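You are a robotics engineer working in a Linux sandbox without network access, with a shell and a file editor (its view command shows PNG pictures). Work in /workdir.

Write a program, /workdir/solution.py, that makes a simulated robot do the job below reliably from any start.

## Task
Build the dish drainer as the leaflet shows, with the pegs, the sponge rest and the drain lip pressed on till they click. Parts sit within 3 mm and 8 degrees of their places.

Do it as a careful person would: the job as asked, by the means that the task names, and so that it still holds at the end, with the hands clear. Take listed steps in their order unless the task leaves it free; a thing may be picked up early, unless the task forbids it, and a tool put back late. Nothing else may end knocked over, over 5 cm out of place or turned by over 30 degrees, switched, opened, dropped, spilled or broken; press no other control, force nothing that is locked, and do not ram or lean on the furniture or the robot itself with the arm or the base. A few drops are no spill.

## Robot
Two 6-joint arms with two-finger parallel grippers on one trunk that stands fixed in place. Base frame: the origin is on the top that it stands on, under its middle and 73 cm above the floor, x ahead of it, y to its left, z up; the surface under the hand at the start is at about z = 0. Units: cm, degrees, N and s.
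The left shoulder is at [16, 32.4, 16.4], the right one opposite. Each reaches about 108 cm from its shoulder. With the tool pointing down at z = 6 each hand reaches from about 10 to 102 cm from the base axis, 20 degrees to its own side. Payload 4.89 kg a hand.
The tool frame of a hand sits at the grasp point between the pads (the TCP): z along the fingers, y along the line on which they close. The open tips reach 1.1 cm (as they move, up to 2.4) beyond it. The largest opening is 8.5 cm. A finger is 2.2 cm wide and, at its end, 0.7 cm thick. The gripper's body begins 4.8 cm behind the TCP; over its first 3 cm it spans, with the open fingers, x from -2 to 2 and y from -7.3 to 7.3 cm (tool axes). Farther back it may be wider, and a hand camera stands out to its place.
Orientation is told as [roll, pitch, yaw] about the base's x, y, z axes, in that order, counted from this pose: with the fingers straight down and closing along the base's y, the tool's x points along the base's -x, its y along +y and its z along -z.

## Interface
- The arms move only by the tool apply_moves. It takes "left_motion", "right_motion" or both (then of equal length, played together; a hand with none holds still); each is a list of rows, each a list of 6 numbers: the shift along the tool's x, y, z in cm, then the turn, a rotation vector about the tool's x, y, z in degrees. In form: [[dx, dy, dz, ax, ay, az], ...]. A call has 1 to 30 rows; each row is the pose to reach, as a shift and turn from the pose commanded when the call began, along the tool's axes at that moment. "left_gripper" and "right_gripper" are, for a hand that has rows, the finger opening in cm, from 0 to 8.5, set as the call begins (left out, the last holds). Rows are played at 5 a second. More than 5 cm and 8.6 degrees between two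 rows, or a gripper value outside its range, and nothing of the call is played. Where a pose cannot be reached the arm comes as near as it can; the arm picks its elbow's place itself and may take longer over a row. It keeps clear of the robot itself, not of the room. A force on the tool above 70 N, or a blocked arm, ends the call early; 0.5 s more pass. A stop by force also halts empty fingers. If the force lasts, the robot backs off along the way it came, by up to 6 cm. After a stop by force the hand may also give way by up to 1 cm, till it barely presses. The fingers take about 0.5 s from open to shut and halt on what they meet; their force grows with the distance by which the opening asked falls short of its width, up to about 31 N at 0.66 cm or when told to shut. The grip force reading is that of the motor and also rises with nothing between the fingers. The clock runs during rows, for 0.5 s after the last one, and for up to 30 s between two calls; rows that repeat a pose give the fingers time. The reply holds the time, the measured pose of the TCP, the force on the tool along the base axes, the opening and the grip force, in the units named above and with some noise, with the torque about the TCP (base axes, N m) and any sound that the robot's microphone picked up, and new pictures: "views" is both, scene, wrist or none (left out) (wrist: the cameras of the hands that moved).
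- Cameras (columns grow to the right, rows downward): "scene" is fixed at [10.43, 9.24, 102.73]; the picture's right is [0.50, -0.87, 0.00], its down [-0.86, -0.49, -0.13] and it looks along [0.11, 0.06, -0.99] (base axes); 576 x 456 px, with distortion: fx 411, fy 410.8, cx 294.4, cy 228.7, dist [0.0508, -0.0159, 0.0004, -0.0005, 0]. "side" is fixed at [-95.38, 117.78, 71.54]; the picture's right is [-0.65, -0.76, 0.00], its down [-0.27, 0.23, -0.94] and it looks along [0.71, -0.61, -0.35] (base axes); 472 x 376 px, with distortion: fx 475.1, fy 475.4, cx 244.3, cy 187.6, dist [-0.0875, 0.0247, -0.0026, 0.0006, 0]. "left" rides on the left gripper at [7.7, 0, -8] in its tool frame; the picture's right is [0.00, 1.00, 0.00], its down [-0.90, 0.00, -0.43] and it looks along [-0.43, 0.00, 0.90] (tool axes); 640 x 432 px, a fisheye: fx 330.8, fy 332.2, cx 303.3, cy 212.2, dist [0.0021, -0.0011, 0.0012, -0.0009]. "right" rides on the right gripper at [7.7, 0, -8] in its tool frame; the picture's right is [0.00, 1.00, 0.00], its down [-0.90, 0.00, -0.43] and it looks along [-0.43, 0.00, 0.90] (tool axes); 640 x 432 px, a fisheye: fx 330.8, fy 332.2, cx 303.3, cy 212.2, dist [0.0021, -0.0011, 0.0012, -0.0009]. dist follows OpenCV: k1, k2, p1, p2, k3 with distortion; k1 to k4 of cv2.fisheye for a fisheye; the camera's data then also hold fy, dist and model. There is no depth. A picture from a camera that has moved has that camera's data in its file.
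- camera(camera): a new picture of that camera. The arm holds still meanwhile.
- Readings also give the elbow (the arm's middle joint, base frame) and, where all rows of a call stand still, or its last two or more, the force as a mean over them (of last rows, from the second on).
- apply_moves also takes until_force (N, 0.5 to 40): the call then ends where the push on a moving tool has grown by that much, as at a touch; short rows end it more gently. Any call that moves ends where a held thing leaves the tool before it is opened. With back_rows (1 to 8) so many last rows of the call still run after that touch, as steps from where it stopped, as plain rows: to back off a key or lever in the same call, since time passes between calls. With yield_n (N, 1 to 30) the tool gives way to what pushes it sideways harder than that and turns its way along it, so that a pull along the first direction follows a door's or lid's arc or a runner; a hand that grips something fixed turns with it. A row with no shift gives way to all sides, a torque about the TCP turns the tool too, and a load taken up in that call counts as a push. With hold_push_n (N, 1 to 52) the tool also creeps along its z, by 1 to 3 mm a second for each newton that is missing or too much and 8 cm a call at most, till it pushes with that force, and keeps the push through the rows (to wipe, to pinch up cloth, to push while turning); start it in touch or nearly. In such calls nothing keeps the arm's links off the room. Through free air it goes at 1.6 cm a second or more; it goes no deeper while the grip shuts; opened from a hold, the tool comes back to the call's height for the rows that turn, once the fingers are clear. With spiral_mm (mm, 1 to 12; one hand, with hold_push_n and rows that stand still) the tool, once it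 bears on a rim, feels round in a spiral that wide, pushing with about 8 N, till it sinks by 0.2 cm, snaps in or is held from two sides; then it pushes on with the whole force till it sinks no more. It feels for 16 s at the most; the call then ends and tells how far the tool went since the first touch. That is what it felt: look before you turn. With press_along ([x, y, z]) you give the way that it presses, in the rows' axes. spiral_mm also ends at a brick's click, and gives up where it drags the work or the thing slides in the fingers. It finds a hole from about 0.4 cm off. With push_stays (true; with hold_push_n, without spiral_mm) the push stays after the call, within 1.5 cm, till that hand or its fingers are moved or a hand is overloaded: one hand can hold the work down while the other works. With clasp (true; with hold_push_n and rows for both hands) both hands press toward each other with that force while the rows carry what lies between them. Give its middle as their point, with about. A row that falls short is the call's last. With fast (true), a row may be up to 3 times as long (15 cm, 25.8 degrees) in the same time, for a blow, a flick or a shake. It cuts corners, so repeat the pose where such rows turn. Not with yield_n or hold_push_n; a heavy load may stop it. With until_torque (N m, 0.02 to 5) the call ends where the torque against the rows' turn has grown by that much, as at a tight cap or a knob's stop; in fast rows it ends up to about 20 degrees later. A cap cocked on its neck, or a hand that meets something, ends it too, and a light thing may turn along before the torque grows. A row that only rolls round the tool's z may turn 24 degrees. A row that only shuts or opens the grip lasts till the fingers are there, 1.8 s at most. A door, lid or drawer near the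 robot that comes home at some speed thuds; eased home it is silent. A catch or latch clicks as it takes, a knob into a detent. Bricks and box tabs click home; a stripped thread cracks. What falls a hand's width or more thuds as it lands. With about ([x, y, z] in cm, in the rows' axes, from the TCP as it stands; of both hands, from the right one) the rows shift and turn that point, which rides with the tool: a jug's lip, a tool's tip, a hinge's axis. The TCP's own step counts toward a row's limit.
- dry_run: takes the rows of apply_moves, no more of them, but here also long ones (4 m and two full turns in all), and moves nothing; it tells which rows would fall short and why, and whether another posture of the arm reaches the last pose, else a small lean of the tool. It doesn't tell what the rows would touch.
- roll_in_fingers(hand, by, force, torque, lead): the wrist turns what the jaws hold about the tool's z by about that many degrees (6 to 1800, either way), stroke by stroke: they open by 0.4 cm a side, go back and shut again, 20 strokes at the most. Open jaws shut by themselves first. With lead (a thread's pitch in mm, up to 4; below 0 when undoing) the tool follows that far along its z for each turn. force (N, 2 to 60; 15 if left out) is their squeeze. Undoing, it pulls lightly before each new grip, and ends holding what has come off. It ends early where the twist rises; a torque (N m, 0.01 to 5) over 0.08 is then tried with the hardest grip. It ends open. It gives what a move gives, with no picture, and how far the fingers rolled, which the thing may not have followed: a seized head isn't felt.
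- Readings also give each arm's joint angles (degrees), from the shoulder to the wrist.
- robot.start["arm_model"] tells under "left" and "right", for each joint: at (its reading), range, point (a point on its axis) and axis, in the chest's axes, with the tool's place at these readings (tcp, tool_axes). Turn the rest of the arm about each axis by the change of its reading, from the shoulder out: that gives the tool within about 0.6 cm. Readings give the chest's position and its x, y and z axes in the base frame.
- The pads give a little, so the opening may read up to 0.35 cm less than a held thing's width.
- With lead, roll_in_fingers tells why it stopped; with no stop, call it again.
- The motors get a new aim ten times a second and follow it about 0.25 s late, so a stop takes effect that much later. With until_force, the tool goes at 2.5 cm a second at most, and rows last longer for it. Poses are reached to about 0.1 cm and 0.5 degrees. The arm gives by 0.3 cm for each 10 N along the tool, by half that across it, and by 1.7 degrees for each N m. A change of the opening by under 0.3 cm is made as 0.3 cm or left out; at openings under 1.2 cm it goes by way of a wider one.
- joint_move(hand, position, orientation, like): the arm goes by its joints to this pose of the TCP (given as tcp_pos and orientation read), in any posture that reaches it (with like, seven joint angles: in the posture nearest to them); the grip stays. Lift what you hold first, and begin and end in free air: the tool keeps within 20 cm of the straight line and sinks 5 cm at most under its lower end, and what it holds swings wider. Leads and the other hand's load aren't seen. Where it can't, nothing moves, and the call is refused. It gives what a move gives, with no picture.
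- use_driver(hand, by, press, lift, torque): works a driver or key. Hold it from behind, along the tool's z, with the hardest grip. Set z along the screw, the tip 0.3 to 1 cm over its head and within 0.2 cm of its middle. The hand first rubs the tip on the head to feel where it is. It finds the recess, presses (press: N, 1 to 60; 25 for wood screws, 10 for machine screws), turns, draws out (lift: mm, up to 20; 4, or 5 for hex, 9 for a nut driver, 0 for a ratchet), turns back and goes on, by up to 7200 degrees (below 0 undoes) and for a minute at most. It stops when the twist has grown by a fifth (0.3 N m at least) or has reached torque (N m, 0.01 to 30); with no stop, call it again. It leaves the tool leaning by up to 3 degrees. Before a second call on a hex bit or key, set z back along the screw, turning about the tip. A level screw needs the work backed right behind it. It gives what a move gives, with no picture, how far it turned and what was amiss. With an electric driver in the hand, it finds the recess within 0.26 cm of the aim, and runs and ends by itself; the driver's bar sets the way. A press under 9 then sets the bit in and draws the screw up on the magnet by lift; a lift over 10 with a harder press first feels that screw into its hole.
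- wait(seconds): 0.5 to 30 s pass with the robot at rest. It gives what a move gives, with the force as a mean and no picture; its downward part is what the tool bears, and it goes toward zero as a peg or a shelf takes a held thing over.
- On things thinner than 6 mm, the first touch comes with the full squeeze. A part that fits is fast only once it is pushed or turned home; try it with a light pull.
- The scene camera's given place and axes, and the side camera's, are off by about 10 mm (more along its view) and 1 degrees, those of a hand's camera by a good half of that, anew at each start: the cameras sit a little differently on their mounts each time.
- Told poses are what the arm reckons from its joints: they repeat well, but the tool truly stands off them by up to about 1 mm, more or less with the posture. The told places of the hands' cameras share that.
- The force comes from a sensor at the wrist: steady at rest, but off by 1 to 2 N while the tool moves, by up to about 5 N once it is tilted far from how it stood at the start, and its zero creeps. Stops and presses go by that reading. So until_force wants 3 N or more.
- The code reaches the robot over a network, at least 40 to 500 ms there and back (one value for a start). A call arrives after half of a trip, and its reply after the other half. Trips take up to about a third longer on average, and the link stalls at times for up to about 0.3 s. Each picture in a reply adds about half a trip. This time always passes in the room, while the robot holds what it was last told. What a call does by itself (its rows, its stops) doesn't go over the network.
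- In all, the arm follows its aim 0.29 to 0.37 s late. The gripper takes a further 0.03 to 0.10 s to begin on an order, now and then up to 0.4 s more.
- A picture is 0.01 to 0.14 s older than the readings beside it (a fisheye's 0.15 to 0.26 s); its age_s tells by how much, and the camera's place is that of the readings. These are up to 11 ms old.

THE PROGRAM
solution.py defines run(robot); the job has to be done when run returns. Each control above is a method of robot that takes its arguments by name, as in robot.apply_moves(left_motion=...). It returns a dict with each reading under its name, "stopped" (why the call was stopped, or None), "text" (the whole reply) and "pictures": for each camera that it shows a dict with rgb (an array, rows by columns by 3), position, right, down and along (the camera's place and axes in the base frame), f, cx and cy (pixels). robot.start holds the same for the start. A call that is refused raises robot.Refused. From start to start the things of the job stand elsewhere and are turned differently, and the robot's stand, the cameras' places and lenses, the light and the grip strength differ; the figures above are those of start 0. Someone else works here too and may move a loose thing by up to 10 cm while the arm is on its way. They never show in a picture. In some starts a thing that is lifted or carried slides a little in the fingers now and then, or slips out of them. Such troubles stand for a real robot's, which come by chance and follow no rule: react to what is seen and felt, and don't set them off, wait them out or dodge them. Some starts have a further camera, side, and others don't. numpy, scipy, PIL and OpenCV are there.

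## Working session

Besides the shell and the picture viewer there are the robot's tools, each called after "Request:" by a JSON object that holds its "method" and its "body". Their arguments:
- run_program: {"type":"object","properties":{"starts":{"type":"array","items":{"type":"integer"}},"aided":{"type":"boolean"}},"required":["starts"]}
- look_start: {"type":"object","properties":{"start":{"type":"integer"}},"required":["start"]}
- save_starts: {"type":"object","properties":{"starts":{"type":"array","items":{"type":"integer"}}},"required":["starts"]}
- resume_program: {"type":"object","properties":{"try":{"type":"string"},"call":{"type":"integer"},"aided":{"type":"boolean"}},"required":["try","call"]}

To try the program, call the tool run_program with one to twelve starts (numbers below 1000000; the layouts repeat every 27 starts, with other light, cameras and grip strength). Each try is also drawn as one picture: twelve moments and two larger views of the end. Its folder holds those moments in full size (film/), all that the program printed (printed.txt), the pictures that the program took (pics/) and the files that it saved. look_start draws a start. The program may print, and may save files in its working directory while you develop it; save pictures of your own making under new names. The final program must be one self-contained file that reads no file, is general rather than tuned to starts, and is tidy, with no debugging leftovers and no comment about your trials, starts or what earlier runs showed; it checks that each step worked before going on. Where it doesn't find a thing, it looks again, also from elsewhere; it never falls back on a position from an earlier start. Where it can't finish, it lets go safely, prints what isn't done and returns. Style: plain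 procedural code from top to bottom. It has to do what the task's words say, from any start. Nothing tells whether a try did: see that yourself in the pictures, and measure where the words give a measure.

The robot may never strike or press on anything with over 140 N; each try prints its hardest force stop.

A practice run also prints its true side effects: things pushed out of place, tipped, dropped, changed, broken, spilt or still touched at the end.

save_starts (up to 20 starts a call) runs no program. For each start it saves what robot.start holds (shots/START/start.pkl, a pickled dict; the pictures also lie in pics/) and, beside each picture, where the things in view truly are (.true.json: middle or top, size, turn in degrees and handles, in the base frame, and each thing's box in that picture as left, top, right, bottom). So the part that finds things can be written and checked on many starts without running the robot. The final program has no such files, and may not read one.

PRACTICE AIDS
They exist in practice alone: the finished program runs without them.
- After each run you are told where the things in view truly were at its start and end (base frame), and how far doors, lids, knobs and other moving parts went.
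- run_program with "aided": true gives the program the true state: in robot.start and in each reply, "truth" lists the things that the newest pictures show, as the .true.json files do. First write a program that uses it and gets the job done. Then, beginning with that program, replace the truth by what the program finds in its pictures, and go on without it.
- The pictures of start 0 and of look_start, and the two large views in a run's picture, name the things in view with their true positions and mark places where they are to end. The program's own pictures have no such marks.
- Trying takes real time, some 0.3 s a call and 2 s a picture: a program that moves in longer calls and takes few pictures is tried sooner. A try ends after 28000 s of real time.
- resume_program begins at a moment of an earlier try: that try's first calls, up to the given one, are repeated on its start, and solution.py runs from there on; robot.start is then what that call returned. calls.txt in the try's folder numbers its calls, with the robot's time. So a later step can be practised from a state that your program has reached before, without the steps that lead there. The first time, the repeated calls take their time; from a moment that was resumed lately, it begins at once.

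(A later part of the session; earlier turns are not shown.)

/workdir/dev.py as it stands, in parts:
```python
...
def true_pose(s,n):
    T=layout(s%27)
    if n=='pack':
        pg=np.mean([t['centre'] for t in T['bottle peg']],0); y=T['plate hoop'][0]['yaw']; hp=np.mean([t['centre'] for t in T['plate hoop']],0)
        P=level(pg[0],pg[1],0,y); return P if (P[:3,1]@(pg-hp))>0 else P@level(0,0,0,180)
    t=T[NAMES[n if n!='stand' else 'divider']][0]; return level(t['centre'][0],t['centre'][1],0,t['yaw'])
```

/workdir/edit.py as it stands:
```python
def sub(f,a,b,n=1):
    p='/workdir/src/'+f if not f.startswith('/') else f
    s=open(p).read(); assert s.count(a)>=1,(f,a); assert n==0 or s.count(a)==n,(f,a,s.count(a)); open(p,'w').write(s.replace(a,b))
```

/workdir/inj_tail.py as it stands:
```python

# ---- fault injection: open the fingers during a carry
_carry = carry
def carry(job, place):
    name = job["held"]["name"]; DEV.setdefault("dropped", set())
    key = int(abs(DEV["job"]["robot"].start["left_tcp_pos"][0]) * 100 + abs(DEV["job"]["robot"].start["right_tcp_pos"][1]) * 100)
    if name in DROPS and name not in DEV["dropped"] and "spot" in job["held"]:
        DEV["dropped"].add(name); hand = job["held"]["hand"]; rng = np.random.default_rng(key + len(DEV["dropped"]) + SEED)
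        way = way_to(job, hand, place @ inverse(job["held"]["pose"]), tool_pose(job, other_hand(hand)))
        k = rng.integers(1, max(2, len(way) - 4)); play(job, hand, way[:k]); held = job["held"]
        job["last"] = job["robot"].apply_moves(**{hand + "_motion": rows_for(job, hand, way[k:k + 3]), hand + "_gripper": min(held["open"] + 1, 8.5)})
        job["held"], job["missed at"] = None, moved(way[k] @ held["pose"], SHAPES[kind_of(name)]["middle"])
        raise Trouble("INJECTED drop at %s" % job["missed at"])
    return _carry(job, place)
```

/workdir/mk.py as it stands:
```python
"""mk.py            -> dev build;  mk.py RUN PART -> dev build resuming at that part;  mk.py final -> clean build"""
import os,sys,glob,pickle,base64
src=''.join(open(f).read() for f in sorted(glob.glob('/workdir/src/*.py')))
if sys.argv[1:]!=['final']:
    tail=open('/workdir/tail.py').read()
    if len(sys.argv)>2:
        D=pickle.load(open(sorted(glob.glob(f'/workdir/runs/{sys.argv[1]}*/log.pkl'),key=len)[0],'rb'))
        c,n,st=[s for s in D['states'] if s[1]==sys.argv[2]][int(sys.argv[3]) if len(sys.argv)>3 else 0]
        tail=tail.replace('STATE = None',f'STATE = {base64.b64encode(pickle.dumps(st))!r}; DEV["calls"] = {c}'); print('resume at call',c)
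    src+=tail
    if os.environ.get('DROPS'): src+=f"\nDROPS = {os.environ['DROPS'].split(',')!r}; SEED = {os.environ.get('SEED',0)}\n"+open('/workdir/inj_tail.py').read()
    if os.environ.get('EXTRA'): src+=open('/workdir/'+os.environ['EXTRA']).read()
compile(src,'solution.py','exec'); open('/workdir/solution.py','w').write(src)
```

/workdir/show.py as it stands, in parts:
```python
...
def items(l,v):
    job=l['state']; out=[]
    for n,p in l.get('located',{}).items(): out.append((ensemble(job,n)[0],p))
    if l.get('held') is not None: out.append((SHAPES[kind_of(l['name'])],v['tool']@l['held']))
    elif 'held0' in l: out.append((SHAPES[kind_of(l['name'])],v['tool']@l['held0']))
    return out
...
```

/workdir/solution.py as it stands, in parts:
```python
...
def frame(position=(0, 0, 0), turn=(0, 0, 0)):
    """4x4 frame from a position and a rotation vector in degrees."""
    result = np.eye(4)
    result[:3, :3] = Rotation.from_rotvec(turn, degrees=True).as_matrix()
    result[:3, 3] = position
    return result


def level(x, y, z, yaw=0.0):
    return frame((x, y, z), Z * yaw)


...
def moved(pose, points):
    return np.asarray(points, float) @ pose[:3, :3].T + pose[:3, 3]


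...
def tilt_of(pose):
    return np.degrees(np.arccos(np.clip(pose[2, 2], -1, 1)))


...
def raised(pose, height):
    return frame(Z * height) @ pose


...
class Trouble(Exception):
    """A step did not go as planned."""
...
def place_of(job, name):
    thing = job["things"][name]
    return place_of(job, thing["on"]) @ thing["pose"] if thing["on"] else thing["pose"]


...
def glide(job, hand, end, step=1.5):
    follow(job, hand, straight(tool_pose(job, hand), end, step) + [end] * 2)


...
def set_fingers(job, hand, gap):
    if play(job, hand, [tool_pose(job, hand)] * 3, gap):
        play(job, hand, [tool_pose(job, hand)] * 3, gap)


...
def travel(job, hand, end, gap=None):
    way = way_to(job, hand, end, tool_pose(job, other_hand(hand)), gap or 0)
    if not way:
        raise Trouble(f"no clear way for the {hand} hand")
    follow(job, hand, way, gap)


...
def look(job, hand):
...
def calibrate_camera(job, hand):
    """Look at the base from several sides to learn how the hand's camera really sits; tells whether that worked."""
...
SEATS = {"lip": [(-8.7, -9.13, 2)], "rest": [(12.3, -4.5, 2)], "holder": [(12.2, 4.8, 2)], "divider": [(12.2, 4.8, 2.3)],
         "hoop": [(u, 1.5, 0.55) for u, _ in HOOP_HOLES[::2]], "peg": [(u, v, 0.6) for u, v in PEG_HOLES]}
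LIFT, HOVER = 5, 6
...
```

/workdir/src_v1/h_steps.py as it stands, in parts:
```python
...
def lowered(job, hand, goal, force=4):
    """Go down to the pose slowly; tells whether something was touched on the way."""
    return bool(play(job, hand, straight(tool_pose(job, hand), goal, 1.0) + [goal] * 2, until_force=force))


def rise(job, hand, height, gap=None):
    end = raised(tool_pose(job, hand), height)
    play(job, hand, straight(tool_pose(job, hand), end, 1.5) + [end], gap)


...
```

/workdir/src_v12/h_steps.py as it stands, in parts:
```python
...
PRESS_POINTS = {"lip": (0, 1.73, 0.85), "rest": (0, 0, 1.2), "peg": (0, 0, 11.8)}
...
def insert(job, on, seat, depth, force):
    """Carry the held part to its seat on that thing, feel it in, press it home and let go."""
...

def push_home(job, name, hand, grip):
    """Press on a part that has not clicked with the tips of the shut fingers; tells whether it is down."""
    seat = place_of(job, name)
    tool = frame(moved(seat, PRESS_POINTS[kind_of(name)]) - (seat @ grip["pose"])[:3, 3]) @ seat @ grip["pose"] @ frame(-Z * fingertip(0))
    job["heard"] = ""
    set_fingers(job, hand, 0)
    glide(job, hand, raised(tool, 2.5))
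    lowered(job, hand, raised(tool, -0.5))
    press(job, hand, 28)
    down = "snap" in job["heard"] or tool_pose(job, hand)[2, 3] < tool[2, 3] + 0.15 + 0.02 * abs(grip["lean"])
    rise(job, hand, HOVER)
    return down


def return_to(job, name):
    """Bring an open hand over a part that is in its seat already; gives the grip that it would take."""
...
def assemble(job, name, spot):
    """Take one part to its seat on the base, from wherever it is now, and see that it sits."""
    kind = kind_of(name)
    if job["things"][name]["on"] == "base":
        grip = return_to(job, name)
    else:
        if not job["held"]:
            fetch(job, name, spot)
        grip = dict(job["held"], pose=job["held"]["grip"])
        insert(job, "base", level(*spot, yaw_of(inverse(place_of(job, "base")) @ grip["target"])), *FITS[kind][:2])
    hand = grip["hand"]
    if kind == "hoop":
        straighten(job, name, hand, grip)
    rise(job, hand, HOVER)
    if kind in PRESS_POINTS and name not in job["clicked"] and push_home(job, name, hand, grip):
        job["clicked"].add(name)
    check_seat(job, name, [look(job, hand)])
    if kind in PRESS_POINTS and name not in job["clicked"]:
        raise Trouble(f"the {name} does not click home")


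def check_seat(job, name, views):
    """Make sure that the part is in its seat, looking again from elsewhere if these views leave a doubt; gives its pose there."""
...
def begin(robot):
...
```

```bash
cd /workdir && python - <<'E'
from edit import sub
sub('h_steps.py','''def push_home(job, name, hand, grip):''','''def draw_upright(job, name, hand, grip, pose):
    """A peg can lean even after its click; the fingers take its head where that is and draw it over the hole."""
    for _ in range(3):
        if tilt_of(pose) < 1.7:
            return
        upright = place_of(job, name) @ grip["pose"]
        leaning = frame((place_of(job, name) @ pose @ grip["pose"] - upright)[:3, 3] * (1, 1, 0)) @ upright
        travel(job, hand, raised(leaning, HOVER), grip["open"])
        if not lowered(job, hand, leaning, 6, 0.4):
            set_fingers(job, hand, 0)
            glide(job, hand, upright, 0.2)
            set_fingers(job, hand, grip["open"])
        rise(job, hand, HOVER)
        pose = check_seat(job, name, [look(job, hand)])


def push_home(job, name, hand, grip):''')
sub('h_steps.py','''    check_seat(job, name, [look(job, hand)])
    if kind in PRESS_POINTS and name not in job["clicked"]:
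        raise Trouble(f"the {name} does not click home")
''','''    pose = check_seat(job, name, [look(job, hand)])
    if kind in PRESS_POINTS and name not in job["clicked"]:
        raise Trouble(f"the {name} does not click home")
    if kind == "peg":
        draw_upright(job, name, hand, grip, pose)
''')
E
python mk.py final && cp solution.py cand_v13.py && sed -n '/^def way_to/,/^def heading_of/p' solution.py && sed -n '/^def look(/,/^def aimed/p' solution.py && sed -n '/^def look_around/,/^def ensemble/p' solution.py && sed -n '/^def route/,/^def tool_pose/p' solution.py
python - <<'E'
import sys; sys.path.insert(0,'/workdir')
from dev import *
P={n:true_pose(149,n).tolist() for n in ('base','pack','stand','leaflet')}
open('/workdir/solution.py','a').write('''

POSES = %r
def run(robot):
    np.set_printoptions(precision=2, suppress=True, linewidth=190)
    class R:
        Refused = robot.Refused
        start = robot.apply_moves(left_motion=[[0] * 6], right_motion=[[0] * 6], views="wrist")
        def __getattr__(s, n): return getattr(robot, n)
    job = begin(R()); job.update(margin=0.5, hands=["left"], busy="left")
    for n, p in POSES.items(): job["things"][n] = {"on": None, "pose": np.array(p)}
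    for n, s in [("lip", SEATS["lip"][0]), ("rest", SEATS["rest"][0]), ("holder", SEATS["holder"][0]), ("divider", SEATS["divider"][0])] + [(f"hoop {k + 1}", s) for k, s in enumerate(SEATS["hoop"])] + [("peg 1", (0.3, -4, 0.6)), ("peg 2", (5.8, -4, 0.6)), ("peg 3", (5.8, 4.5, 0.6))]:
        job["things"][n] = {"on": "base", "pose": level(*s)}
    job["things"]["peg 4"]["pose"] = level(-5.4, 0, 0.4)
    job["clicked"].add("peg 3")
    set_fingers(job, "left", 3.1); rise(job, "left", 8)
    print("calibrated", calibrate_camera(job, "left"))
    m = moved(level(18.3, -3.7, 0, 82), (5.8, 4.5, 6.5))
    def true():
        t = min([t for t in job["last"]["truth"] if t["name"].endswith("peg")], key=lambda t: np.linalg.norm(t["centre"] - m))
        return t["centre"] - m, t["tilt"]
    inner = check_seat
    def spy(job, name, views):
        pose = inner(job, name, views); print("   seen tilt %%.1f" %% tilt_of(pose), "true", *true()); return pose
    globals()["check_seat"] = spy
    for heading, far in ((None, 0), (0, 0.8), (120, 0.8), (200, 0.8), (290, 0.8), (60, 0.5)):
        job["tried"] = []
        if heading is not None:
            grip = return_to(job, "peg 3"); home = place_of(job, "peg 3") @ grip["pose"]
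            glide(job, "left", home); set_fingers(job, "left", 0)
            glide(job, "left", frame(moved(level(0, 0, 0, heading), X * far)) @ home, 0.2)
            set_fingers(job, "left", 3.1); rise(job, "left", HOVER)
        print("heading", heading)
        try: assemble(job, "peg 3", (5.8, 4.5, 0.6))
        except Trouble as e: print("TROUBLE", e)
''' % P)
E
```

```text
def way_to(job, hand, end, other_tool, gap=0):
    """A way to the pose that is clear of the things, the room and the robot, or None."""
    things = obstacles(job)
    if holding(job, other_hand(hand)):
        things.append((other_tool @ job["held"]["pose"], BULK[kind_of(job["held"]["name"])]))
    lack, way = route(hand, tool_pose(job, hand), end, max(gap, gap_of(job, hand)), things, other_tool, load_of(job, hand))
    return way if lack < 0.15 else None


def travel(job, hand, end, gap=None):
    way = way_to(job, hand, end, tool_pose(job, other_hand(hand)), gap or 0)
    if not way:
        raise Trouble(f"no clear way for the {hand} hand")
    follow(job, hand, way, gap)


def heading_of(job, hand):
def look(job, hand):
    play(job, hand, [tool_pose(job, hand)], views="wrist")
    view = make_view(job["last"]["pictures"][hand], tool_pose(job, hand), job["mounts"][hand])
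    view["hand"], view["hidden"] = hand, [(tool_pose(job, each), gripper_solids(gap_of(job, each))) for each in HANDS]
    if job["held"]:
        view["hidden"].append((held_place(job), SHAPES[kind_of(job["held"]["name"])]["solids"]))
    return view


def look_from(job, hand, ends):
    """A list with the view from the first of these poses that can be reached; empty if there is none."""
    other, gap = other_hand(hand), None if holding(job, hand) else 8.5
    for parked in sorted(parking_poses(job, other), key=lambda pose: not stands_at(job, other, pose)):
        room = clearance(hand, ends, 8.5, obstacles(job), parked, load_of(job, hand))
        for end in [end for end, free in zip(ends, room) if free > 1.5][:3]:
            if way_to(job, hand, end, parked, gap or 0) and step_aside(job, other, parked):
                way = way_to(job, hand, end, tool_pose(job, other), gap or 0)
                if way and not play(job, hand, way, gap):
                    return [look(job, hand)]
    return []


def aimed(job, hand, point, distance, roll, pitch):
def look_around(job, point, distance, rolls, hand=None):
    """Views of a spot from several sides, with the given hand's camera or else the handier one."""
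    first = hand if hand in job["hands"] else nearer_hand(job, point)
    views = []
    for hand in sorted(job["hands"], key=lambda each: each != first):
        for roll in rolls[len(views):]:
            views += look_from(job, hand, [aimed(job, hand, point, distance * more, roll + turn, pitch)
                                           for more in (1, 1.2, 1.5) for pitch in (10, -5, 25, -20) for turn in (0, 25, -25, 180)])
    return views


# ---------------------------------------------------------------- finding things

# Colour, its height and size; then how far to slide from there, in what steps, how far to turn, in what steps.
SIGNS = {"base": ("pale", 2, 16, 8, 0.5, 360, 3),
         "pack": ("teal", 11.4, 1.8, 6, 0.4, 360, 5), "stand": ("pale", 7, 4, 2.5, 0.3, 180, 8),
         "holder": ("teal", 5.5, 6, 3, 0.3, 90, 6), "lip": ("orange", 0.8, 5, 1.5, 0.25, 360, 8),
         "rest": ("pale", 2.2, 5.5, 2, 0.25, 180, 6)}
FIXTURES = [box(*FEET[hand][:2], 6.5, 6.5, 0, 22) for hand in HANDS] + [box(-2, 0, 6, 4.5, 0, 12)]
# Two rounds of high places for the right hand to look from (mirrored for the left): x, y, z, yaw, pitch.
LOOKOUTS = ([(37, -15, 50, 0, 28), (36, -5, 48, 0, -25), (37, -42, 50, 0, 28)],
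            [(42, -30, 44, -60, 15), (40, 0, 44, 60, 10), (30, -25, 44, 0, -15), (50, -40, 44, 50, 20), (28, -10, 44, 0, 28)])


def ensemble(job, name):
def route(hand, start, end, gap, obstacles, other_tool, load=NO_LOAD):
    """The lowest way up, across and down that passes things at a good distance, else the best; with the room that it lacks."""
    def room(poses):
        return clearance(hand, poses, gap, obstacles, other_tool, load).min()

    needed, enough, balls = min(0, room([start])), min(1.5, room([start, end]) - 0.05), np.r_[gripper_balls(gap), load]
    low, high = sorted((start[2, 3], end[2, 3]))
    heights = [(height, height) for height in high + np.array([0, 2, 4, 6, 8, 11, 14, 20, 28])]
    heights[1:1] = [(max(start[2, 3], height), max(end[2, 3], height)) for height in np.arange(low + 8, high, 12)]
    heights += [(height, height) for height in np.r_[np.arange(low + 8, high, 8), low + 5, low + 2] if height < high]
    found = []
    for leaving, arriving in heights:
        first, last = raised(start, leaving - start[2, 3]), raised(end, arriving - end[2, 3])
        for bow in (0, 1, 0.5, 1.6):
            across = np.array([first] + crossing(hand, first, last, bow))
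            way = straight(start, first) + list(across) + [last] + straight(last, end) + [end]
            smooth = np.abs(np.diff(arm_model(hand, np.array([start] + way))["roll"])).max() < 90
            least = room(way) if smooth else -99
            passing = box_gaps(carried_along(np.r_[across, (across[1:] + across[:-1]) / 2], balls), balls[:, 3], obstacles)
            fault = 100 * max(enough - least, 0) + (np.maximum(2.5 - passing, 0) ** 2).sum()
            if fault == 0:
                return needed - least, way
            found.append((-fault - 0.02 * leaving, (needed - least, way)))
    return best_of(found)[1]


# ---------------------------------------------------------------- what is where

class Trouble(Exception):
    """A step did not go as planned."""


class Lost(Trouble):
    """A thing was sought everywhere in vain."""


def tool_pose(job, hand):
```

Request:
{"method": "resume_program", "body": {"try": "037_start149", "call": 380, "aided": true}}

```text
start 149: the program ran to its end; ended at 1401 s after 125 calls; force stops 0; side effects: none; picture: runs/040_start149/film.png
truly, at the start (base frame, cm): drainer base middle [18.3, -3.7, 1.5], turned 82.0 degrees; plate hoop middle [15.2, 30.4, 4.8], turned -73.0 degrees; plate hoop middle [16.3, 27.0, 4.8], turned -73.0 degrees; plate hoop middle [17.4, 23.6, 4.8], turned -73.0 degrees; plate hoop middle [18.5, 20.1, 4.8], turned -73.0 degrees; cutlery holder middle [28.9, -26.5, 4.3], turned 141.0 degrees; cutlery divider middle [42.2, -37.6, 5.4], turned -125.0 degrees; bottle peg middle [23.8, 33.1, 6.3], turned 107.0 degrees; bottle peg middle [24.9, 29.7, 6.3], turned 107.0 degrees; bottle peg middle [26.0, 26.3, 6.3], turned 107.0 degrees; bottle peg middle [27.0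, 22.8, 6.3], turned 107.0 degrees; sponge rest middle [36.7, -6.5, 1.4], turned 86.0 degrees; drain lip middle [24.4, -38.3, 0.8], turned 179.0 degrees; drainer leaflet middle [56.9, -5.0, 13.3], turned -90.0 degrees; slotted block middle [42.2, -37.6, 1.2], turned -125.0 degrees
truly, at the end (base frame, cm): drainer base middle [18.3, -3.7, 1.5], turned 82.0 degrees; plate hoop middle [16.3, -7.1, 5.0], turned -98.0 degrees; plate hoop middle [15.8, -10.4, 5.0], turned -98.0 degrees; plate hoop middle [15.4, -13.8, 5.0], turned -98.0 degrees; plate hoop middle [14.9, -17.2, 5.0], turned -98.0 degrees; cutlery holder middle [15.3, 9.0, 6.3], turned -98.0 degrees; cutlery divider middle [15.2, 9.0, 7.4], turned -98.0 degrees; bottle peg middle [23.0, 1.5, 6.5], turned 85.0 degrees; bottle peg middle [22.3, -4.0, 6.5], turned 81.0 degrees; bottle peg middle [14.6, 2.7, 6.5], turned 100.0 degrees; bottle peg middle [27.1, 22.9, 6.3], turned 108.0 degrees; sponge rest middle [24.4, 7.8, 3.4], turned 82.0 degrees; drain lip middle [26.2, -13.6, 2.8], turned 82.0 degrees; packing block middle [19.3, 26.1, 1.6], turned -72.0 degrees; drainer leaflet middle [56.9, -5.0, 13.3], turned -90.0 degrees
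calibrated True
heading None
   seen tilt 2.7 true [-0.05  0.23  0.  ] 3
   seen tilt 0.6 true [-0.05  0.03  0.  ] 0
heading 0
   seen tilt 3.0 true [ 0.25 -0.07  0.  ] 3
   seen tilt 0.6 true [-0.05  0.03  0.  ] 1
heading 120
   seen tilt 4.2 true [-0.25  0.33  0.  ] 4
   seen tilt 0.6 true [-0.05 -0.07  0.  ] 0
heading 200
   seen tilt 3.0 true [-0.35 -0.07  0.  ] 3
   seen tilt 0.3 true [-0.05  0.03  0.  ] 0
heading 290
   seen tilt 4.4 true [ 0.15 -0.37  0.  ] 4
   seen tilt 0.9 true [-0.15  0.03  0.  ] 1
heading 60
   seen tilt 2.4 true [0.05 0.23 0.  ] 3
   seen tilt 0.4 true [-0.05  0.03  0.  ] 0
```

```bash
cd /workdir && python mk.py final && cmp solution.py cand_v13.py && diff final_v12.py solution.py; python -m pyflakes solution.py 2>&1 | head -3; cp -r src src_v13
```

```text
1227a1228,1229
> # The parts that have play in their holes, and the ways in which they may lean.
> LEANS = {"hoop": [(0, y, 0) for y in np.arange(-4.5, 4.6, 1.5)], "peg": list(product((0, -2.5, 2.5), (0, -2.5, 2.5), [0]))}
1253,1254c1255,1256
<     poses = [refine([view], SHAPES[kind], seat @ frame(turn=Y * lean), IN_SEAT[kind], (8, 5, 3, 2), seat)
<              for lean in (np.arange(-4.5, 4.6, 1.5) if kind == "hoop" else [0])]
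---
>     poses = [refine([view], SHAPES[kind], seat @ frame(turn=lean), IN_SEAT[kind], (8, 5, 3, 2), seat)
>              for lean in LEANS.get(kind, [(0, 0, 0)])]
1803a1806,1821
> def draw_upright(job, name, hand, grip, pose):
>     """A peg can lean even after its click; the fingers take its head where that is and draw it over the hole."""
>     for _ in range(3):
>         if tilt_of(pose) < 1.7:
>             return
>         upright = place_of(job, name) @ grip["pose"]
>         leaning = frame((place_of(job, name) @ pose @ grip["pose"] - upright)[:3, 3] * (1, 1, 0)) @ upright
>         travel(job, hand, raised(leaning, HOVER), grip["open"])
>         if not lowered(job, hand, leaning, 6, 0.4):
>             set_fingers(job, hand, 0)
>             glide(job, hand, upright, 0.2)
>             set_fingers(job, hand, grip["open"])
>         rise(job, hand, HOVER)
>         pose = check_seat(job, name, [look(job, hand)])
> 
> 
1846c1864
<     check_seat(job, name, [look(job, hand)])
---
>     pose = check_seat(job, name, [look(job, hand)])
1848a1867,1868
>     if kind == "peg":
>         draw_upright(job, name, hand, grip, pose)
python3.13: No module named pyflakes
```

Request:
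{"method": "run_program", "body": {"starts": [155,156,158,160,161,164,165,167,168,169,172,173], "aided": false}}

```text
start 155: the program ran to its end; ended at 1004 s after 332 calls; force stops 0; side effects: none; picture: runs/041_start155/film.png
truly, at the start (base frame, cm): drainer base middle [27.3, 9.5, 1.5], turned 0.0 degrees; plate hoop middle [21.1, 33.4, 4.8], turned -87.0 degrees; plate hoop middle [21.3, 29.8, 4.8], turned -87.0 degrees; plate hoop middle [21.5, 26.2, 4.8], turned -87.0 degrees; plate hoop middle [21.7, 22.6, 4.8], turned -87.0 degrees; cutlery holder middle [17.7, -10.9, 4.3], turned -65.0 degrees; cutlery divider middle [29.2, -29.2, 5.4], turned -57.0 degrees; bottle peg middle [30.1, 33.9, 6.3], turned 93.0 degrees; bottle peg middle [30.3, 30.3, 6.3], turned 93.0 degrees; bottle peg middle [30.5, 26.7, 6.3], turned 93.0 degrees; bottle peg middle [30.7, 23.1, 6.3], turned 93.0 degrees; sponge rest middle [38.7, -17.6, 1.4], turned -116.0 degrees; drain lip middle [18.1, -31.9, 0.8], turned -151.0 degrees; drainer leaflet middle [60.6, 8.6, 13.3], turned -92.0 degrees; slotted block middle [29.2, -29.2, 1.2], turned -57.0 degrees; packing block middle [24.0, 28.1, 1.6], turned -87.0 degrees
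truly, at the end (base frame, cm): drainer base middle [27.2, 9.4, 1.5], turned 0.0 degrees; plate hoop middle [23.6, 10.9, 5.0], turned -179.0 degrees; plate hoop middle [20.2, 10.9, 5.0], turned -180.0 degrees; plate hoop middle [16.8, 10.9, 5.0], turned 0.0 degrees; plate hoop middle [13.4, 10.8, 5.0], turned -179.0 degrees; cutlery holder middle [39.4, 14.3, 6.3], turned 0.0 degrees; cutlery divider middle [39.4, 14.3, 7.4], turned 0.0 degrees; bottle peg middle [33.1, 5.4, 6.5], turned 0.0 degrees; bottle peg middle [27.6, 5.4, 6.5], turned 0.0 degrees; bottle peg middle [33.1, 13.9, 6.5], turned 121.0 degrees; bottle peg middle [27.6, 13.9, 6.5], turned 120.0 degrees; sponge rest middle [39.5, 5.0, 3.4], turned 0.0 degrees; drain lip middle [18.6, 0.1, 2.8], turned 0.0 degrees
Trying again, as the lip slipped out of the fingers.
Trying again, as the hoop 1 slipped out of the fingers.
The dish drainer is built.

start 156: the program ran to its end; ended at 740 s after 287 calls; force stops 0; side effects: none; picture: runs/041_start156/film.png
truly, at the start (base frame, cm): drainer base middle [19.8, -5.0, 1.5], turned 103.0 degrees; plate hoop middle [39.0, 34.2, 4.8], turned -98.0 degrees; plate hoop middle [38.5, 30.6, 4.8], turned -98.0 degrees; plate hoop middle [38.0, 27.0, 4.8], turned -98.0 degrees; plate hoop middle [37.5, 23.5, 4.8], turned -98.0 degrees; cutlery holder middle [19.5, -39.7, 4.3], turned -85.0 degrees; cutlery divider middle [31.2, -31.4, 5.4], turned -57.0 degrees; bottle peg middle [48.0, 32.9, 6.3], turned 82.0 degrees; bottle peg middle [47.4, 29.3, 6.3], turned 82.0 degrees; bottle peg middle [46.9, 25.8, 6.3], turned 82.0 degrees; bottle peg middle [46.4, 22.2, 6.3], turned 82.0 degrees; sponge rest middle [58.2, -25.8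, 1.4], turned -23.0 degrees; drain lip middle [45.2, 3.1, 0.8], turned 171.0 degrees; drainer leaflet middle [61.9, 5.0, 13.3], turned -90.0 degrees; packing block middle [40.8, 28.5, 1.6], turned -98.0 degrees; filter housing middle [34.0, 59.9, 6.2], turned 90.0 degrees
truly, at the end (base frame, cm): drainer base middle [19.8, -5.0, 1.5], turned 103.0 degrees; plate hoop middle [19.2, -8.9, 5.0], turned -77.0 degrees; plate hoop middle [19.9, -12.2, 5.0], turned -77.0 degrees; plate hoop middle [20.8, -15.5, 5.0], turned 103.0 degrees; plate hoop middle [21.5, -18.8, 5.0], turned 103.0 degrees; cutlery holder middle [12.4, 5.7, 6.3], turned -77.0 degrees; cutlery divider middle [12.3, 5.8, 7.4], turned -77.0 degrees; bottle peg middle [22.4, 1.5, 6.5], turned 13.0 degrees; bottle peg middle [14.2, -0.4, 6.5], turned -17.0 degrees; bottle peg middle [23.7, -3.9, 6.5], turned -17.0 degrees; bottle peg middle [15.4, -5.8, 6.5], turned 73.0 degrees; sponge rest middle [21.5, 7.9, 3.4], turned -77.0 degrees; drain lip middle [30.8, -11.4, 2.8], turned 103.0 degrees
The dish drainer is built.

start 158: the program ran to its end; ended at 731 s after 292 calls; force stops 0; side effects: none; picture: runs/041_start158/film.png
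truly, at the start (base frame, cm): drainer base middle [26.0, 1.0, 1.5], turned -140.0 degrees; plate hoop middle [33.7, 36.7, 4.8], turned -91.0 degrees; plate hoop middle [33.7, 33.1, 4.8], turned -91.0 degrees; plate hoop middle [33.6, 29.5, 4.8], turned -91.0 degrees; plate hoop middle [33.5, 25.9, 4.8], turned -91.0 degrees; cutlery holder middle [51.0, -29.2, 4.3], turned 176.0 degrees; cutlery divider middle [38.5, -30.3, 5.4], turned -122.0 degrees; bottle peg middle [42.7, 36.5, 6.3], turned 89.0 degrees; bottle peg middle [42.7, 32.9, 6.3], turned 89.0 degrees; bottle peg middle [42.6, 29.3, 6.3], turned 89.0 degrees; bottle peg middle [42.5, 25.7, 6.3], turned 89.0 degrees; sponge rest middle [9.3, -24.3, 1.4], turned 44.0 degrees; drain lip middle [22.2, -30.6, 0.8], turned -141.0 degrees; slotted block middle [38.5, -30.3, 1.2], turned -122.0 degrees; drainer leaflet middle [58.8, 0.8, 13.3], turned -97.0 degrees; packing block middle [36.2, 31.3, 1.6], turned -91.0 degrees
truly, at the end (base frame, cm): drainer base middle [26.0, 1.0, 1.5], turned -140.0 degrees; plate hoop middle [29.7, 2.1, 5.0], turned -140.0 degrees; plate hoop middle [32.4, 4.3, 5.0], turned -140.0 degrees; plate hoop middle [37.6, 8.6, 5.0], turned -140.0 degrees; plate hoop middle [35.0, 6.4, 5.0], turned -140.0 degrees; cutlery holder middle [19.7, -10.5, 6.3], turned -141.0 degrees; cutlery divider middle [19.6, -10.4, 7.4], turned -141.0 degrees; bottle peg middle [28.6, -2.7, 6.5], turned 10.0 degrees; bottle peg middle [19.0, 0.4, 6.5], turned -21.0 degrees; bottle peg middle [23.2, 3.8, 6.5], turned 39.0 degrees; bottle peg middle [24.4, -6.2, 6.5], turned 40.0 degrees; sponge rest middle [13.7, -3.3, 3.4], turned 39.0 degrees; drain lip middle [26.8, 13.7, 2.8], turned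 -140.0 degrees
The dish drainer is built.

start 160: the program ran to its end; ended at 756 s after 285 calls; force stops 0; side effects: none; picture: runs/041_start160/film.png
truly, at the start (base frame, cm): drainer base middle [26.7, -5.1, 1.5], turned -71.0 degrees; plate hoop middle [24.2, 32.7, 4.8], turned -118.0 degrees; plate hoop middle [22.6, 29.5, 4.8], turned -118.0 degrees; plate hoop middle [20.9, 26.3, 4.8], turned -118.0 degrees; plate hoop middle [19.2, 23.1, 4.8], turned -118.0 degrees; cutlery holder middle [31.0, -28.3, 4.3], turned -110.0 degrees; cutlery divider middle [35.0, -42.2, 5.4], turned -72.0 degrees; bottle peg middle [32.2, 28.5, 6.3], turned 62.0 degrees; bottle peg middle [30.5, 25.3, 6.3], turned 62.0 degrees; bottle peg middle [28.9, 22.1, 6.3], turned 62.0 degrees; bottle peg middle [27.2, 18.9, 6.3], turned 62.0 degrees; sponge rest middle [45.7, -32.5, 1.4], turned 61.0 degrees; drain lip middle [24.1, -39.8, 0.8], turned -107.0 degrees; drainer leaflet middle [55.0, 2.3, 13.3], turned -97.0 degrees; slotted block middle [35.0, -42.2, 1.2], turned -72.0 degrees
truly, at the end (base frame, cm): drainer base middle [26.7, -5.1, 1.5], turned -71.0 degrees; plate hoop middle [27.0, -1.2, 5.0], turned 109.0 degrees; plate hoop middle [25.9, 2.0, 5.0], turned 109.0 degrees; plate hoop middle [24.8, 5.2, 5.0], turned 109.0 degrees; plate hoop middle [23.7, 8.4, 5.0], turned -71.0 degrees; cutlery holder middle [35.3, -15.1, 6.3], turned -71.0 degrees; cutlery divider middle [35.2, -15.2, 7.4], turned -71.0 degrees; bottle peg middle [31.1, -4.0, 6.5], turned -12.0 degrees; bottle peg middle [32.9, -9.2, 6.5], turned -11.0 degrees; bottle peg middle [23.0, -6.7, 6.5], turned -12.0 degrees; bottle peg middle [24.9, -12.0,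 6.5], turned -12.0 degrees; sponge rest middle [26.4, -18.1, 3.4], turned 108.0 degrees; drain lip middle [15.2, 0.1, 2.8], turned -71.0 degrees
The dish drainer is built.

start 161: the program ran to its end; ended at 762 s after 302 calls; force stops 0; side effects: none; picture: runs/041_start161/film.png
truly, at the start (base frame, cm): drainer base middle [35.8, -6.0, 1.5], turned 69.0 degrees; plate hoop middle [30.9, 31.7, 4.8], turned -88.0 degrees; plate hoop middle [31.0, 28.1, 4.8], turned -88.0 degrees; plate hoop middle [31.2, 24.5, 4.8], turned -88.0 degrees; plate hoop middle [31.3, 20.9, 4.8], turned -88.0 degrees; cutlery holder middle [26.9, -37.5, 4.3], turned 99.0 degrees; cutlery divider middle [41.9, -33.6, 5.4], turned -104.0 degrees; bottle peg middle [39.9, 32.1, 6.3], turned 92.0 degrees; bottle peg middle [40.0, 28.5, 6.3], turned 92.0 degrees; bottle peg middle [40.2, 24.9, 6.3], turned 92.0 degrees; bottle peg middle [40.3, 21.3, 6.3], turned 92.0 degrees; sponge rest middle [15.3, -5.5, 1.4], turned -164.0 degrees; drain lip middle [3.7, -20.3, 0.8], turned -141.0 degrees; slotted block middle [41.9, -33.6, 1.2], turned -104.0 degrees; drainer leaflet middle [61.9, -5.0, 13.3], turned -90.0 degrees; packing block middle [33.7, 26.4, 1.6], turned -88.0 degrees
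truly, at the end (base frame, cm): drainer base middle [35.8, -6.1, 1.5], turned 69.0 degrees; plate hoop middle [33.2, -9.0, 5.0], turned -111.0 degrees; plate hoop middle [32.0, -12.1, 5.0], turned -111.0 degrees; plate hoop middle [30.7, -15.3, 5.0], turned -111.0 degrees; plate hoop middle [29.5, -18.4, 5.0], turned -111.0 degrees; cutlery holder middle [35.7, 7.1, 6.3], turned -111.0 degrees; cutlery divider middle [35.7, 7.1, 7.4], turned -111.0 degrees; bottle peg middle [41.7, -2.2, 6.5], turned 8.0 degrees; bottle peg middle [33.8, 0.9, 6.5], turned 69.0 degrees; bottle peg middle [39.7, -7.3, 6.5], turned 69.0 degrees; bottle peg middle [31.7, -4.3, 6.5], turned 70.0 degrees; sponge rest middle [44.4, 3.6, 3.4], turned -111.0 degrees; drain lip middle [41.3, -17.6, 2.8], turned 68.0 degrees
The dish drainer is built.

start 164: the program ran to its end; ended at 883 s after 303 calls; force stops 0; side effects: none; picture: runs/041_start164/film.png
truly, at the start (base frame, cm): drainer base middle [30.2, -29.1, 1.5], turned -41.0 degrees; plate hoop middle [20.7, 6.0, 4.8], turned -65.0 degrees; plate hoop middle [22.3, 2.7, 4.8], turned -65.0 degrees; plate hoop middle [23.8, -0.6, 4.8], turned -65.0 degrees; plate hoop middle [25.3, -3.8, 4.8], turned -65.0 degrees; cutlery holder middle [55.1, -56.3, 4.3], turned -45.0 degrees; cutlery divider middle [34.1, -56.7, 5.4], turned -68.0 degrees; bottle peg middle [28.9, 9.8, 6.3], turned 115.0 degrees; bottle peg middle [30.4, 6.5, 6.3], turned 115.0 degrees; bottle peg middle [31.9, 3.3, 6.3], turned 115.0 degrees; bottle peg middle [33.5, 0.0, 6.3], turned 115.0 degrees; sponge rest middle [19.5, -56.3, 1.4], turned 126.0 degrees; drain lip middle [37.8, -67.0, 0.8], turned -107.0 degrees; slotted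 block middle [34.1, -56.7, 1.2], turned -68.0 degrees; drainer leaflet middle [59.6, -27.6, 13.3], turned -91.0 degrees; packing block middle [25.3, 2.2, 1.6], turned -65.0 degrees
truly, at the end (base frame, cm): drainer base middle [30.1, -28.8, 1.5], turned -41.0 degrees; plate hoop middle [28.4, -25.3, 5.0], turned -40.0 degrees; plate hoop middle [20.7, -18.6, 5.0], turned -41.0 degrees; plate hoop middle [25.8, -23.0, 5.0], turned -40.0 degrees; plate hoop middle [23.3, -20.8, 5.0], turned -40.0 degrees; cutlery holder middle [42.5, -33.1, 6.3], turned -41.0 degrees; cutlery divider middle [42.5, -33.1, 7.4], turned -41.0 degrees; bottle peg middle [37.5, -29.1, 6.5], turned 48.0 degrees; bottle peg middle [33.4, -25.5, 6.5], turned 47.0 degrees; bottle peg middle [32.0, -35.6, 6.5], turned 19.0 degrees; bottle peg middle [27.8, -32.0, 6.5], turned 48.0 degrees; sponge rest middle [36.5, -40.1, 3.4], turned 140.0 degrees; drain lip middle [17.5, -30.1, 2.8], turned -41.0 degrees
Trying again, as the lip slipped out of the fingers.
The dish drainer is built.

start 165: the program ran to its end; ended at 748 s after 294 calls; force stops 0; side effects: none; picture: runs/041_start165/film.png
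truly, at the start (base frame, cm): drainer base middle [32.3, -17.6, 1.5], turned -84.0 degrees; plate hoop middle [19.3, 20.5, 4.8], turned -114.0 degrees; plate hoop middle [17.8, 17.2, 4.8], turned -114.0 degrees; plate hoop middle [16.4, 13.9, 4.8], turned -114.0 degrees; plate hoop middle [14.9, 10.6, 4.8], turned -114.0 degrees; cutlery holder middle [8.1, -15.9, 4.3], turned -175.0 degrees; cutlery divider middle [35.2, -46.9, 5.4], turned -80.0 degrees; bottle peg middle [27.5, 16.8, 6.3], turned 66.0 degrees; bottle peg middle [26.1, 13.5, 6.3], turned 66.0 degrees; bottle peg middle [24.6, 10.2, 6.3], turned 66.0 degrees; bottle peg middle [23.2, 6.9, 6.3], turned 66.0 degrees; sponge rest middle [49.3, -44.5, 1.4], turned 7.0 degrees; drain lip middle [24.2, -55.3, 0.8], turned -89.0 degrees; drainer leaflet middle [60.1, -5.4, 13.3], turned -91.0 degrees; slotted block middle [35.2, -46.9, 1.2], turned -80.0 degrees
truly, at the end (base frame, cm): drainer base middle [32.3, -17.7, 1.5], turned -84.0 degrees; plate hoop middle [32.5, -3.8, 5.0], turned -84.0 degrees; plate hoop middle [32.8, -7.2, 5.0], turned -84.0 degrees; plate hoop middle [33.2, -10.6, 5.0], turned -84.0 degrees; plate hoop middle [33.5, -13.9, 5.0], turned -84.0 degrees; cutlery holder middle [38.3, -29.3, 6.3], turned 96.0 degrees; cutlery divider middle [38.3, -29.3, 7.4], turned -84.0 degrees; bottle peg middle [36.9, -17.5, 6.5], turned 36.0 degrees; bottle peg middle [37.4, -23.0, 6.5], turned 6.0 degrees; bottle peg middle [28.5, -18.3, 6.5], turned 35.0 degrees; bottle peg middle [29.0, -23.8, 6.5], turned 6.0 degrees; sponge rest middle [29.1, -30.3, 3.4], turned 96.0 degrees; drain lip middle [22.3, -9.9, 2.8], turned -85.0 degrees
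The dish drainer is built.

start 167: the program ran to its end; ended at 778 s after 292 calls; force stops 0; side effects: none; picture: runs/041_start167/film.png
truly, at the start (base frame, cm): drainer base middle [25.6, -2.7, 1.5], turned 162.0 degrees; plate hoop middle [28.8, 34.5, 4.8], turned -98.0 degrees; plate hoop middle [28.3, 31.0, 4.8], turned -98.0 degrees; plate hoop middle [27.8, 27.4, 4.8], turned -98.0 degrees; plate hoop middle [27.3, 23.8, 4.8], turned -98.0 degrees; cutlery holder middle [36.2, -22.8, 4.3], turned 128.0 degrees; cutlery divider middle [22.0, -30.1, 5.4], turned -75.0 degrees; bottle peg middle [37.7, 33.3, 6.3], turned 82.0 degrees; bottle peg middle [37.2, 29.7, 6.3], turned 82.0 degrees; bottle peg middle [36.7, 26.2, 6.3], turned 82.0 degrees; bottle peg middle [36.2, 22.6, 6.3], turned 82.0 degrees; sponge rest middle [10.1, -28.6, 1.4], turned 50.0 degrees; drain lip middle [41.2, -36.0, 0.8], turned -18.0 degrees; drainer leaflet middle [56.4, 2.2, 13.3], turned -89.0 degrees; packing block middle [30.6, 28.8, 1.6], turned -98.0 degrees; slotted block middle [22.0, -30.1, 1.2], turned -75.0 degrees
truly, at the end (base frame, cm): drainer base middle [25.6, -2.7, 1.5], turned 162.0 degrees; plate hoop middle [38.2, -8.5, 5.0], turned 162.0 degrees; plate hoop middle [35.0, -7.4, 5.0], turned 162.0 degrees; plate hoop middle [31.7, -6.4, 5.0], turned 162.0 degrees; plate hoop middle [28.5, -5.3, 5.0], turned 162.0 degrees; cutlery holder middle [12.5, -3.4, 6.3], turned 162.0 degrees; cutlery divider middle [12.5, -3.5, 7.4], turned -18.0 degrees; bottle peg middle [26.6, 1.1, 6.5], turned 12.0 degrees; bottle peg middle [21.3, 2.8, 6.5], turned -18.0 degrees; bottle peg middle [23.9, -6.9, 6.5], turned -18.0 degrees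; bottle peg middle [18.6, -5.3, 6.5], turned 11.0 degrees; sponge rest middle [15.4, 5.3, 3.4], turned -18.0 degrees; drain lip middle [36.7, 3.3, 2.8], turned 162.0 degrees
The dish drainer is built.

start 168: the program ran to its end; ended at 1098 s after 395 calls; force stops 0; side effects: none; picture: runs/041_start168/film.png
truly, at the start (base frame, cm): drainer base middle [29.1, 2.7, 1.5], turned -13.0 degrees; plate hoop middle [24.3, 34.3, 4.8], turned -104.0 degrees; plate hoop middle [23.5, 30.8, 4.8], turned -104.0 degrees; plate hoop middle [22.6, 27.3, 4.8], turned -104.0 degrees; plate hoop middle [21.7, 23.8, 4.8], turned -104.0 degrees; cutlery holder middle [40.6, -19.9, 4.3], turned 128.0 degrees; cutlery divider middle [29.1, -19.9, 5.4], turned -112.0 degrees; bottle peg middle [33.1, 32.1, 6.3], turned 76.0 degrees; bottle peg middle [32.2, 28.6, 6.3], turned 76.0 degrees; bottle peg middle [31.3, 25.1, 6.3], turned 76.0 degrees; bottle peg middle [30.4, 21.6, 6.3], turned 76.0 degrees; sponge rest middle [33.7, -33.1, 1.4], turned 86.0 degrees; drain lip middle [24.7, -36.6, 0.8], turned 79.0 degrees; drainer leaflet middle [60.4, 5.9, 13.3], turned -88.0 degrees; packing block middle [25.5, 28.4, 1.6], turned -104.0 degrees
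truly, at the end (base frame, cm): drainer base middle [29.0, 2.7, 1.5], turned -13.0 degrees; plate hoop middle [25.9, 4.9, 5.0], turned 168.0 degrees; plate hoop middle [22.5, 5.7, 5.0], turned 167.0 degrees; plate hoop middle [19.2, 6.5, 5.0], turned 167.0 degrees; plate hoop middle [15.9, 7.1, 5.0], turned 167.0 degrees; cutlery holder middle [42.0, 4.7, 6.3], turned 167.0 degrees; cutlery divider middle [42.0, 4.8, 7.4], turned -12.0 degrees; bottle peg middle [33.8, -2.5, 6.5], turned -13.0 degrees; bottle peg middle [35.7, 5.7, 6.5], turned 17.0 degrees; bottle peg middle [28.4, -1.4, 6.5], turned -12.0 degrees; bottle peg middle [30.4, 7.0, 6.5], turned 18.0 degrees; sponge rest middle [39.9, -4.4, 3.4], turned 167.0 degrees; drain lip middle [18.5, -4.4, 2.8], turned -12.0 degrees
Trying again, as the lip slipped out of the fingers.
Trying again, as the holder slipped out of the fingers.
Trying again, as the hoop 3 slipped out of the fingers.
The dish drainer is built.

start 169: the program ran to its end; ended at 754 s after 285 calls; force stops 0; side effects: none; picture: runs/041_start169/film.png
truly, at the start (base frame, cm): drainer base middle [19.5, 16.8, 1.5], turned 8.0 degrees; plate hoop middle [32.2, 48.8, 4.8], turned -117.0 degrees; plate hoop middle [30.5, 45.6, 4.8], turned -117.0 degrees; plate hoop middle [28.9, 42.3, 4.8], turned -117.0 degrees; plate hoop middle [27.3, 39.1, 4.8], turned -117.0 degrees; cutlery holder middle [38.8, -9.2, 4.3], turned -148.0 degrees; cutlery divider middle [35.1, -17.9, 5.4], turned -105.0 degrees; bottle peg middle [40.2, 44.7, 6.3], turned 63.0 degrees; bottle peg middle [38.6, 41.5, 6.3], turned 63.0 degrees; bottle peg middle [36.9, 38.3, 6.3], turned 63.0 degrees; bottle peg middle [35.3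, 35.1, 6.3], turned 63.0 degrees; sponge rest middle [21.3, -11.0, 1.4], turned 141.0 degrees; drain lip middle [21.2, -26.4, 0.8], turned 90.0 degrees; drainer leaflet middle [56.2, 20.0, 13.3], turned -84.0 degrees; packing block middle [32.0, 42.8, 1.6], turned -117.0 degrees; filter housing middle [34.0, 69.9, 6.2], turned 90.0 degrees
truly, at the end (base frame, cm): drainer base middle [19.5, 16.8, 1.5], turned 8.0 degrees; plate hoop middle [15.8, 17.8, 5.0], turned -172.0 degrees; plate hoop middle [5.7, 16.2, 5.0], turned -172.0 degrees; plate hoop middle [12.4, 17.3, 5.0], turned -172.0 degrees; plate hoop middle [9.0, 16.8, 5.0], turned -172.0 degrees; cutlery holder middle [30.9, 23.4, 6.3], turned -171.0 degrees; cutlery divider middle [30.9, 23.4, 7.4], turned 9.0 degrees; bottle peg middle [25.9, 13.7, 6.5], turned 8.0 degrees; bottle peg middle [20.5, 12.9, 6.5], turned -22.0 degrees; bottle peg middle [24.7, 22.1, 6.5], turned 8.0 degrees; bottle peg middle [19.2, 21.3, 6.5], turned 8.0 degrees; sponge rest middle [32.3, 14.2, 3.4], turned -171.0 degrees; drain lip middle [12.3, 6.4, 2.8], turned 8.0 degrees
The dish drainer is built.

start 172: the program ran to its end; ended at 725 s after 290 calls; force stops 0; side effects: none; picture: runs/041_start172/film.png
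truly, at the start (base frame, cm): drainer base middle [25.5, -9.3, 1.5], turned -91.0 degrees; plate hoop middle [29.6, 23.9, 4.8], turned -70.0 degrees; plate hoop middle [30.8, 20.5, 4.8], turned -70.0 degrees; plate hoop middle [32.1, 17.2, 4.8], turned -70.0 degrees; plate hoop middle [33.3, 13.8, 4.8], turned -70.0 degrees; cutlery holder middle [43.2, -3.0, 4.3], turned 135.0 degrees; cutlery divider middle [36.3, -31.9, 5.4], turned -87.0 degrees; bottle peg middle [38.0, 27.1, 6.3], turned 110.0 degrees; bottle peg middle [39.3, 23.7, 6.3], turned 110.0 degrees; bottle peg middle [40.5, 20.3, 6.3], turned 110.0 degrees; bottle peg middle [41.8, 16.9, 6.3], turned 110.0 degrees; sponge rest middle [35.2, -44.7, 1.4], turned 49.0 degrees; drain lip middle [50.8, -44.1, 0.8], turned 149.0 degrees; drainer leaflet middle [60.7, -8.4, 13.3], turned -89.0 degrees; slotted block middle [36.3, -31.9, 1.2], turned -87.0 degrees; packing block middle [33.8, 19.7, 1.6], turned -70.0 degrees
truly, at the end (base frame, cm): drainer base middle [25.5, -9.3, 1.5], turned -91.0 degrees; plate hoop middle [27.2, 1.0, 5.0], turned -91.0 degrees; plate hoop middle [27.2, -2.4, 5.0], turned -91.0 degrees; plate hoop middle [27.3, 4.4, 5.0], turned -91.0 degrees; plate hoop middle [27.1, -5.8, 5.0], turned -91.0 degrees; cutlery holder middle [30.0, -21.6, 6.3], turned 89.0 degrees; cutlery divider middle [30.0, -21.6, 7.4], turned -91.0 degrees; bottle peg middle [30.0, -9.7, 6.5], turned 89.0 degrees; bottle peg middle [21.5, -9.6, 6.5], turned 89.0 degrees; bottle peg middle [29.9, -15.3, 6.5], turned 89.0 degrees; bottle peg middle [21.4, -15.1, 6.5], turned 91.0 degrees; sponge rest middle [20.7, -21.5, 3.4], turned 89.0 degrees; drain lip middle [16.4, -0.4, 2.8], turned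 -92.0 degrees
The dish drainer is built.

start 173: the program ran to its end; ended at 894 s after 343 calls; force stops 0; side effects: none; picture: runs/041_start173/film.png
truly, at the start (base frame, cm): drainer base middle [25.5, -10.6, 1.5], turned -176.0 degrees; plate hoop middle [23.2, 32.2, 4.8], turned -107.0 degrees; plate hoop middle [22.1, 28.7, 4.8], turned -107.0 degrees; plate hoop middle [21.1, 25.3, 4.8], turned -107.0 degrees; plate hoop middle [20.1, 21.8, 4.8], turned -107.0 degrees; cutlery holder middle [38.0, -27.4, 4.3], turned 35.0 degrees; cutlery divider middle [43.3, -37.3, 5.4], turned -84.0 degrees; bottle peg middle [31.8, 29.6, 6.3], turned 73.0 degrees; bottle peg middle [30.8, 26.1, 6.3], turned 73.0 degrees; bottle peg middle [29.7, 22.7, 6.3], turned 73.0 degrees; bottle peg middle [28.7, 19.2, 6.3], turned 73.0 degrees; sponge rest middle [26.7, -28.4, 1.4], turned -93.0 degrees; drain lip middle [33.6, -37.1, 0.8], turned 57.0 degrees; drainer leaflet middle [58.7, -4.2, 13.3], turned -93.0 degrees; slotted block middle [43.3, -37.3, 1.2], turned -84.0 degrees
truly, at the end (base frame, cm): drainer base middle [25.5, -10.6, 1.5], turned -176.0 degrees; plate hoop middle [39.4, -11.2, 5.0], turned -177.0 degrees; plate hoop middle [36.0, -11.5, 5.0], turned -176.0 degrees; plate hoop middle [32.6, -11.7, 5.0], turned -177.0 degrees; plate hoop middle [29.2, -11.8, 5.0], turned -176.0 degrees; cutlery holder middle [13.6, -16.1, 6.3], turned 4.0 degrees; cutlery divider middle [13.6, -16.1, 7.4], turned 4.0 degrees; bottle peg middle [25.0, -6.6, 6.5], turned 3.0 degrees; bottle peg middle [19.5, -7.0, 6.5], turned 3.0 degrees; bottle peg middle [25.5, -15.1, 6.5], turned 2.0 degrees; bottle peg middle [20.1, -15.5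, 6.5], turned 64.0 degrees; sponge rest middle [13.1, -6.8, 3.4], turned 3.0 degrees; drain lip middle [33.6, -0.8, 2.8], turned -177.0 degrees
Trying again, as the hoop 1 slipped out of the fingers.
The dish drainer is built.
```

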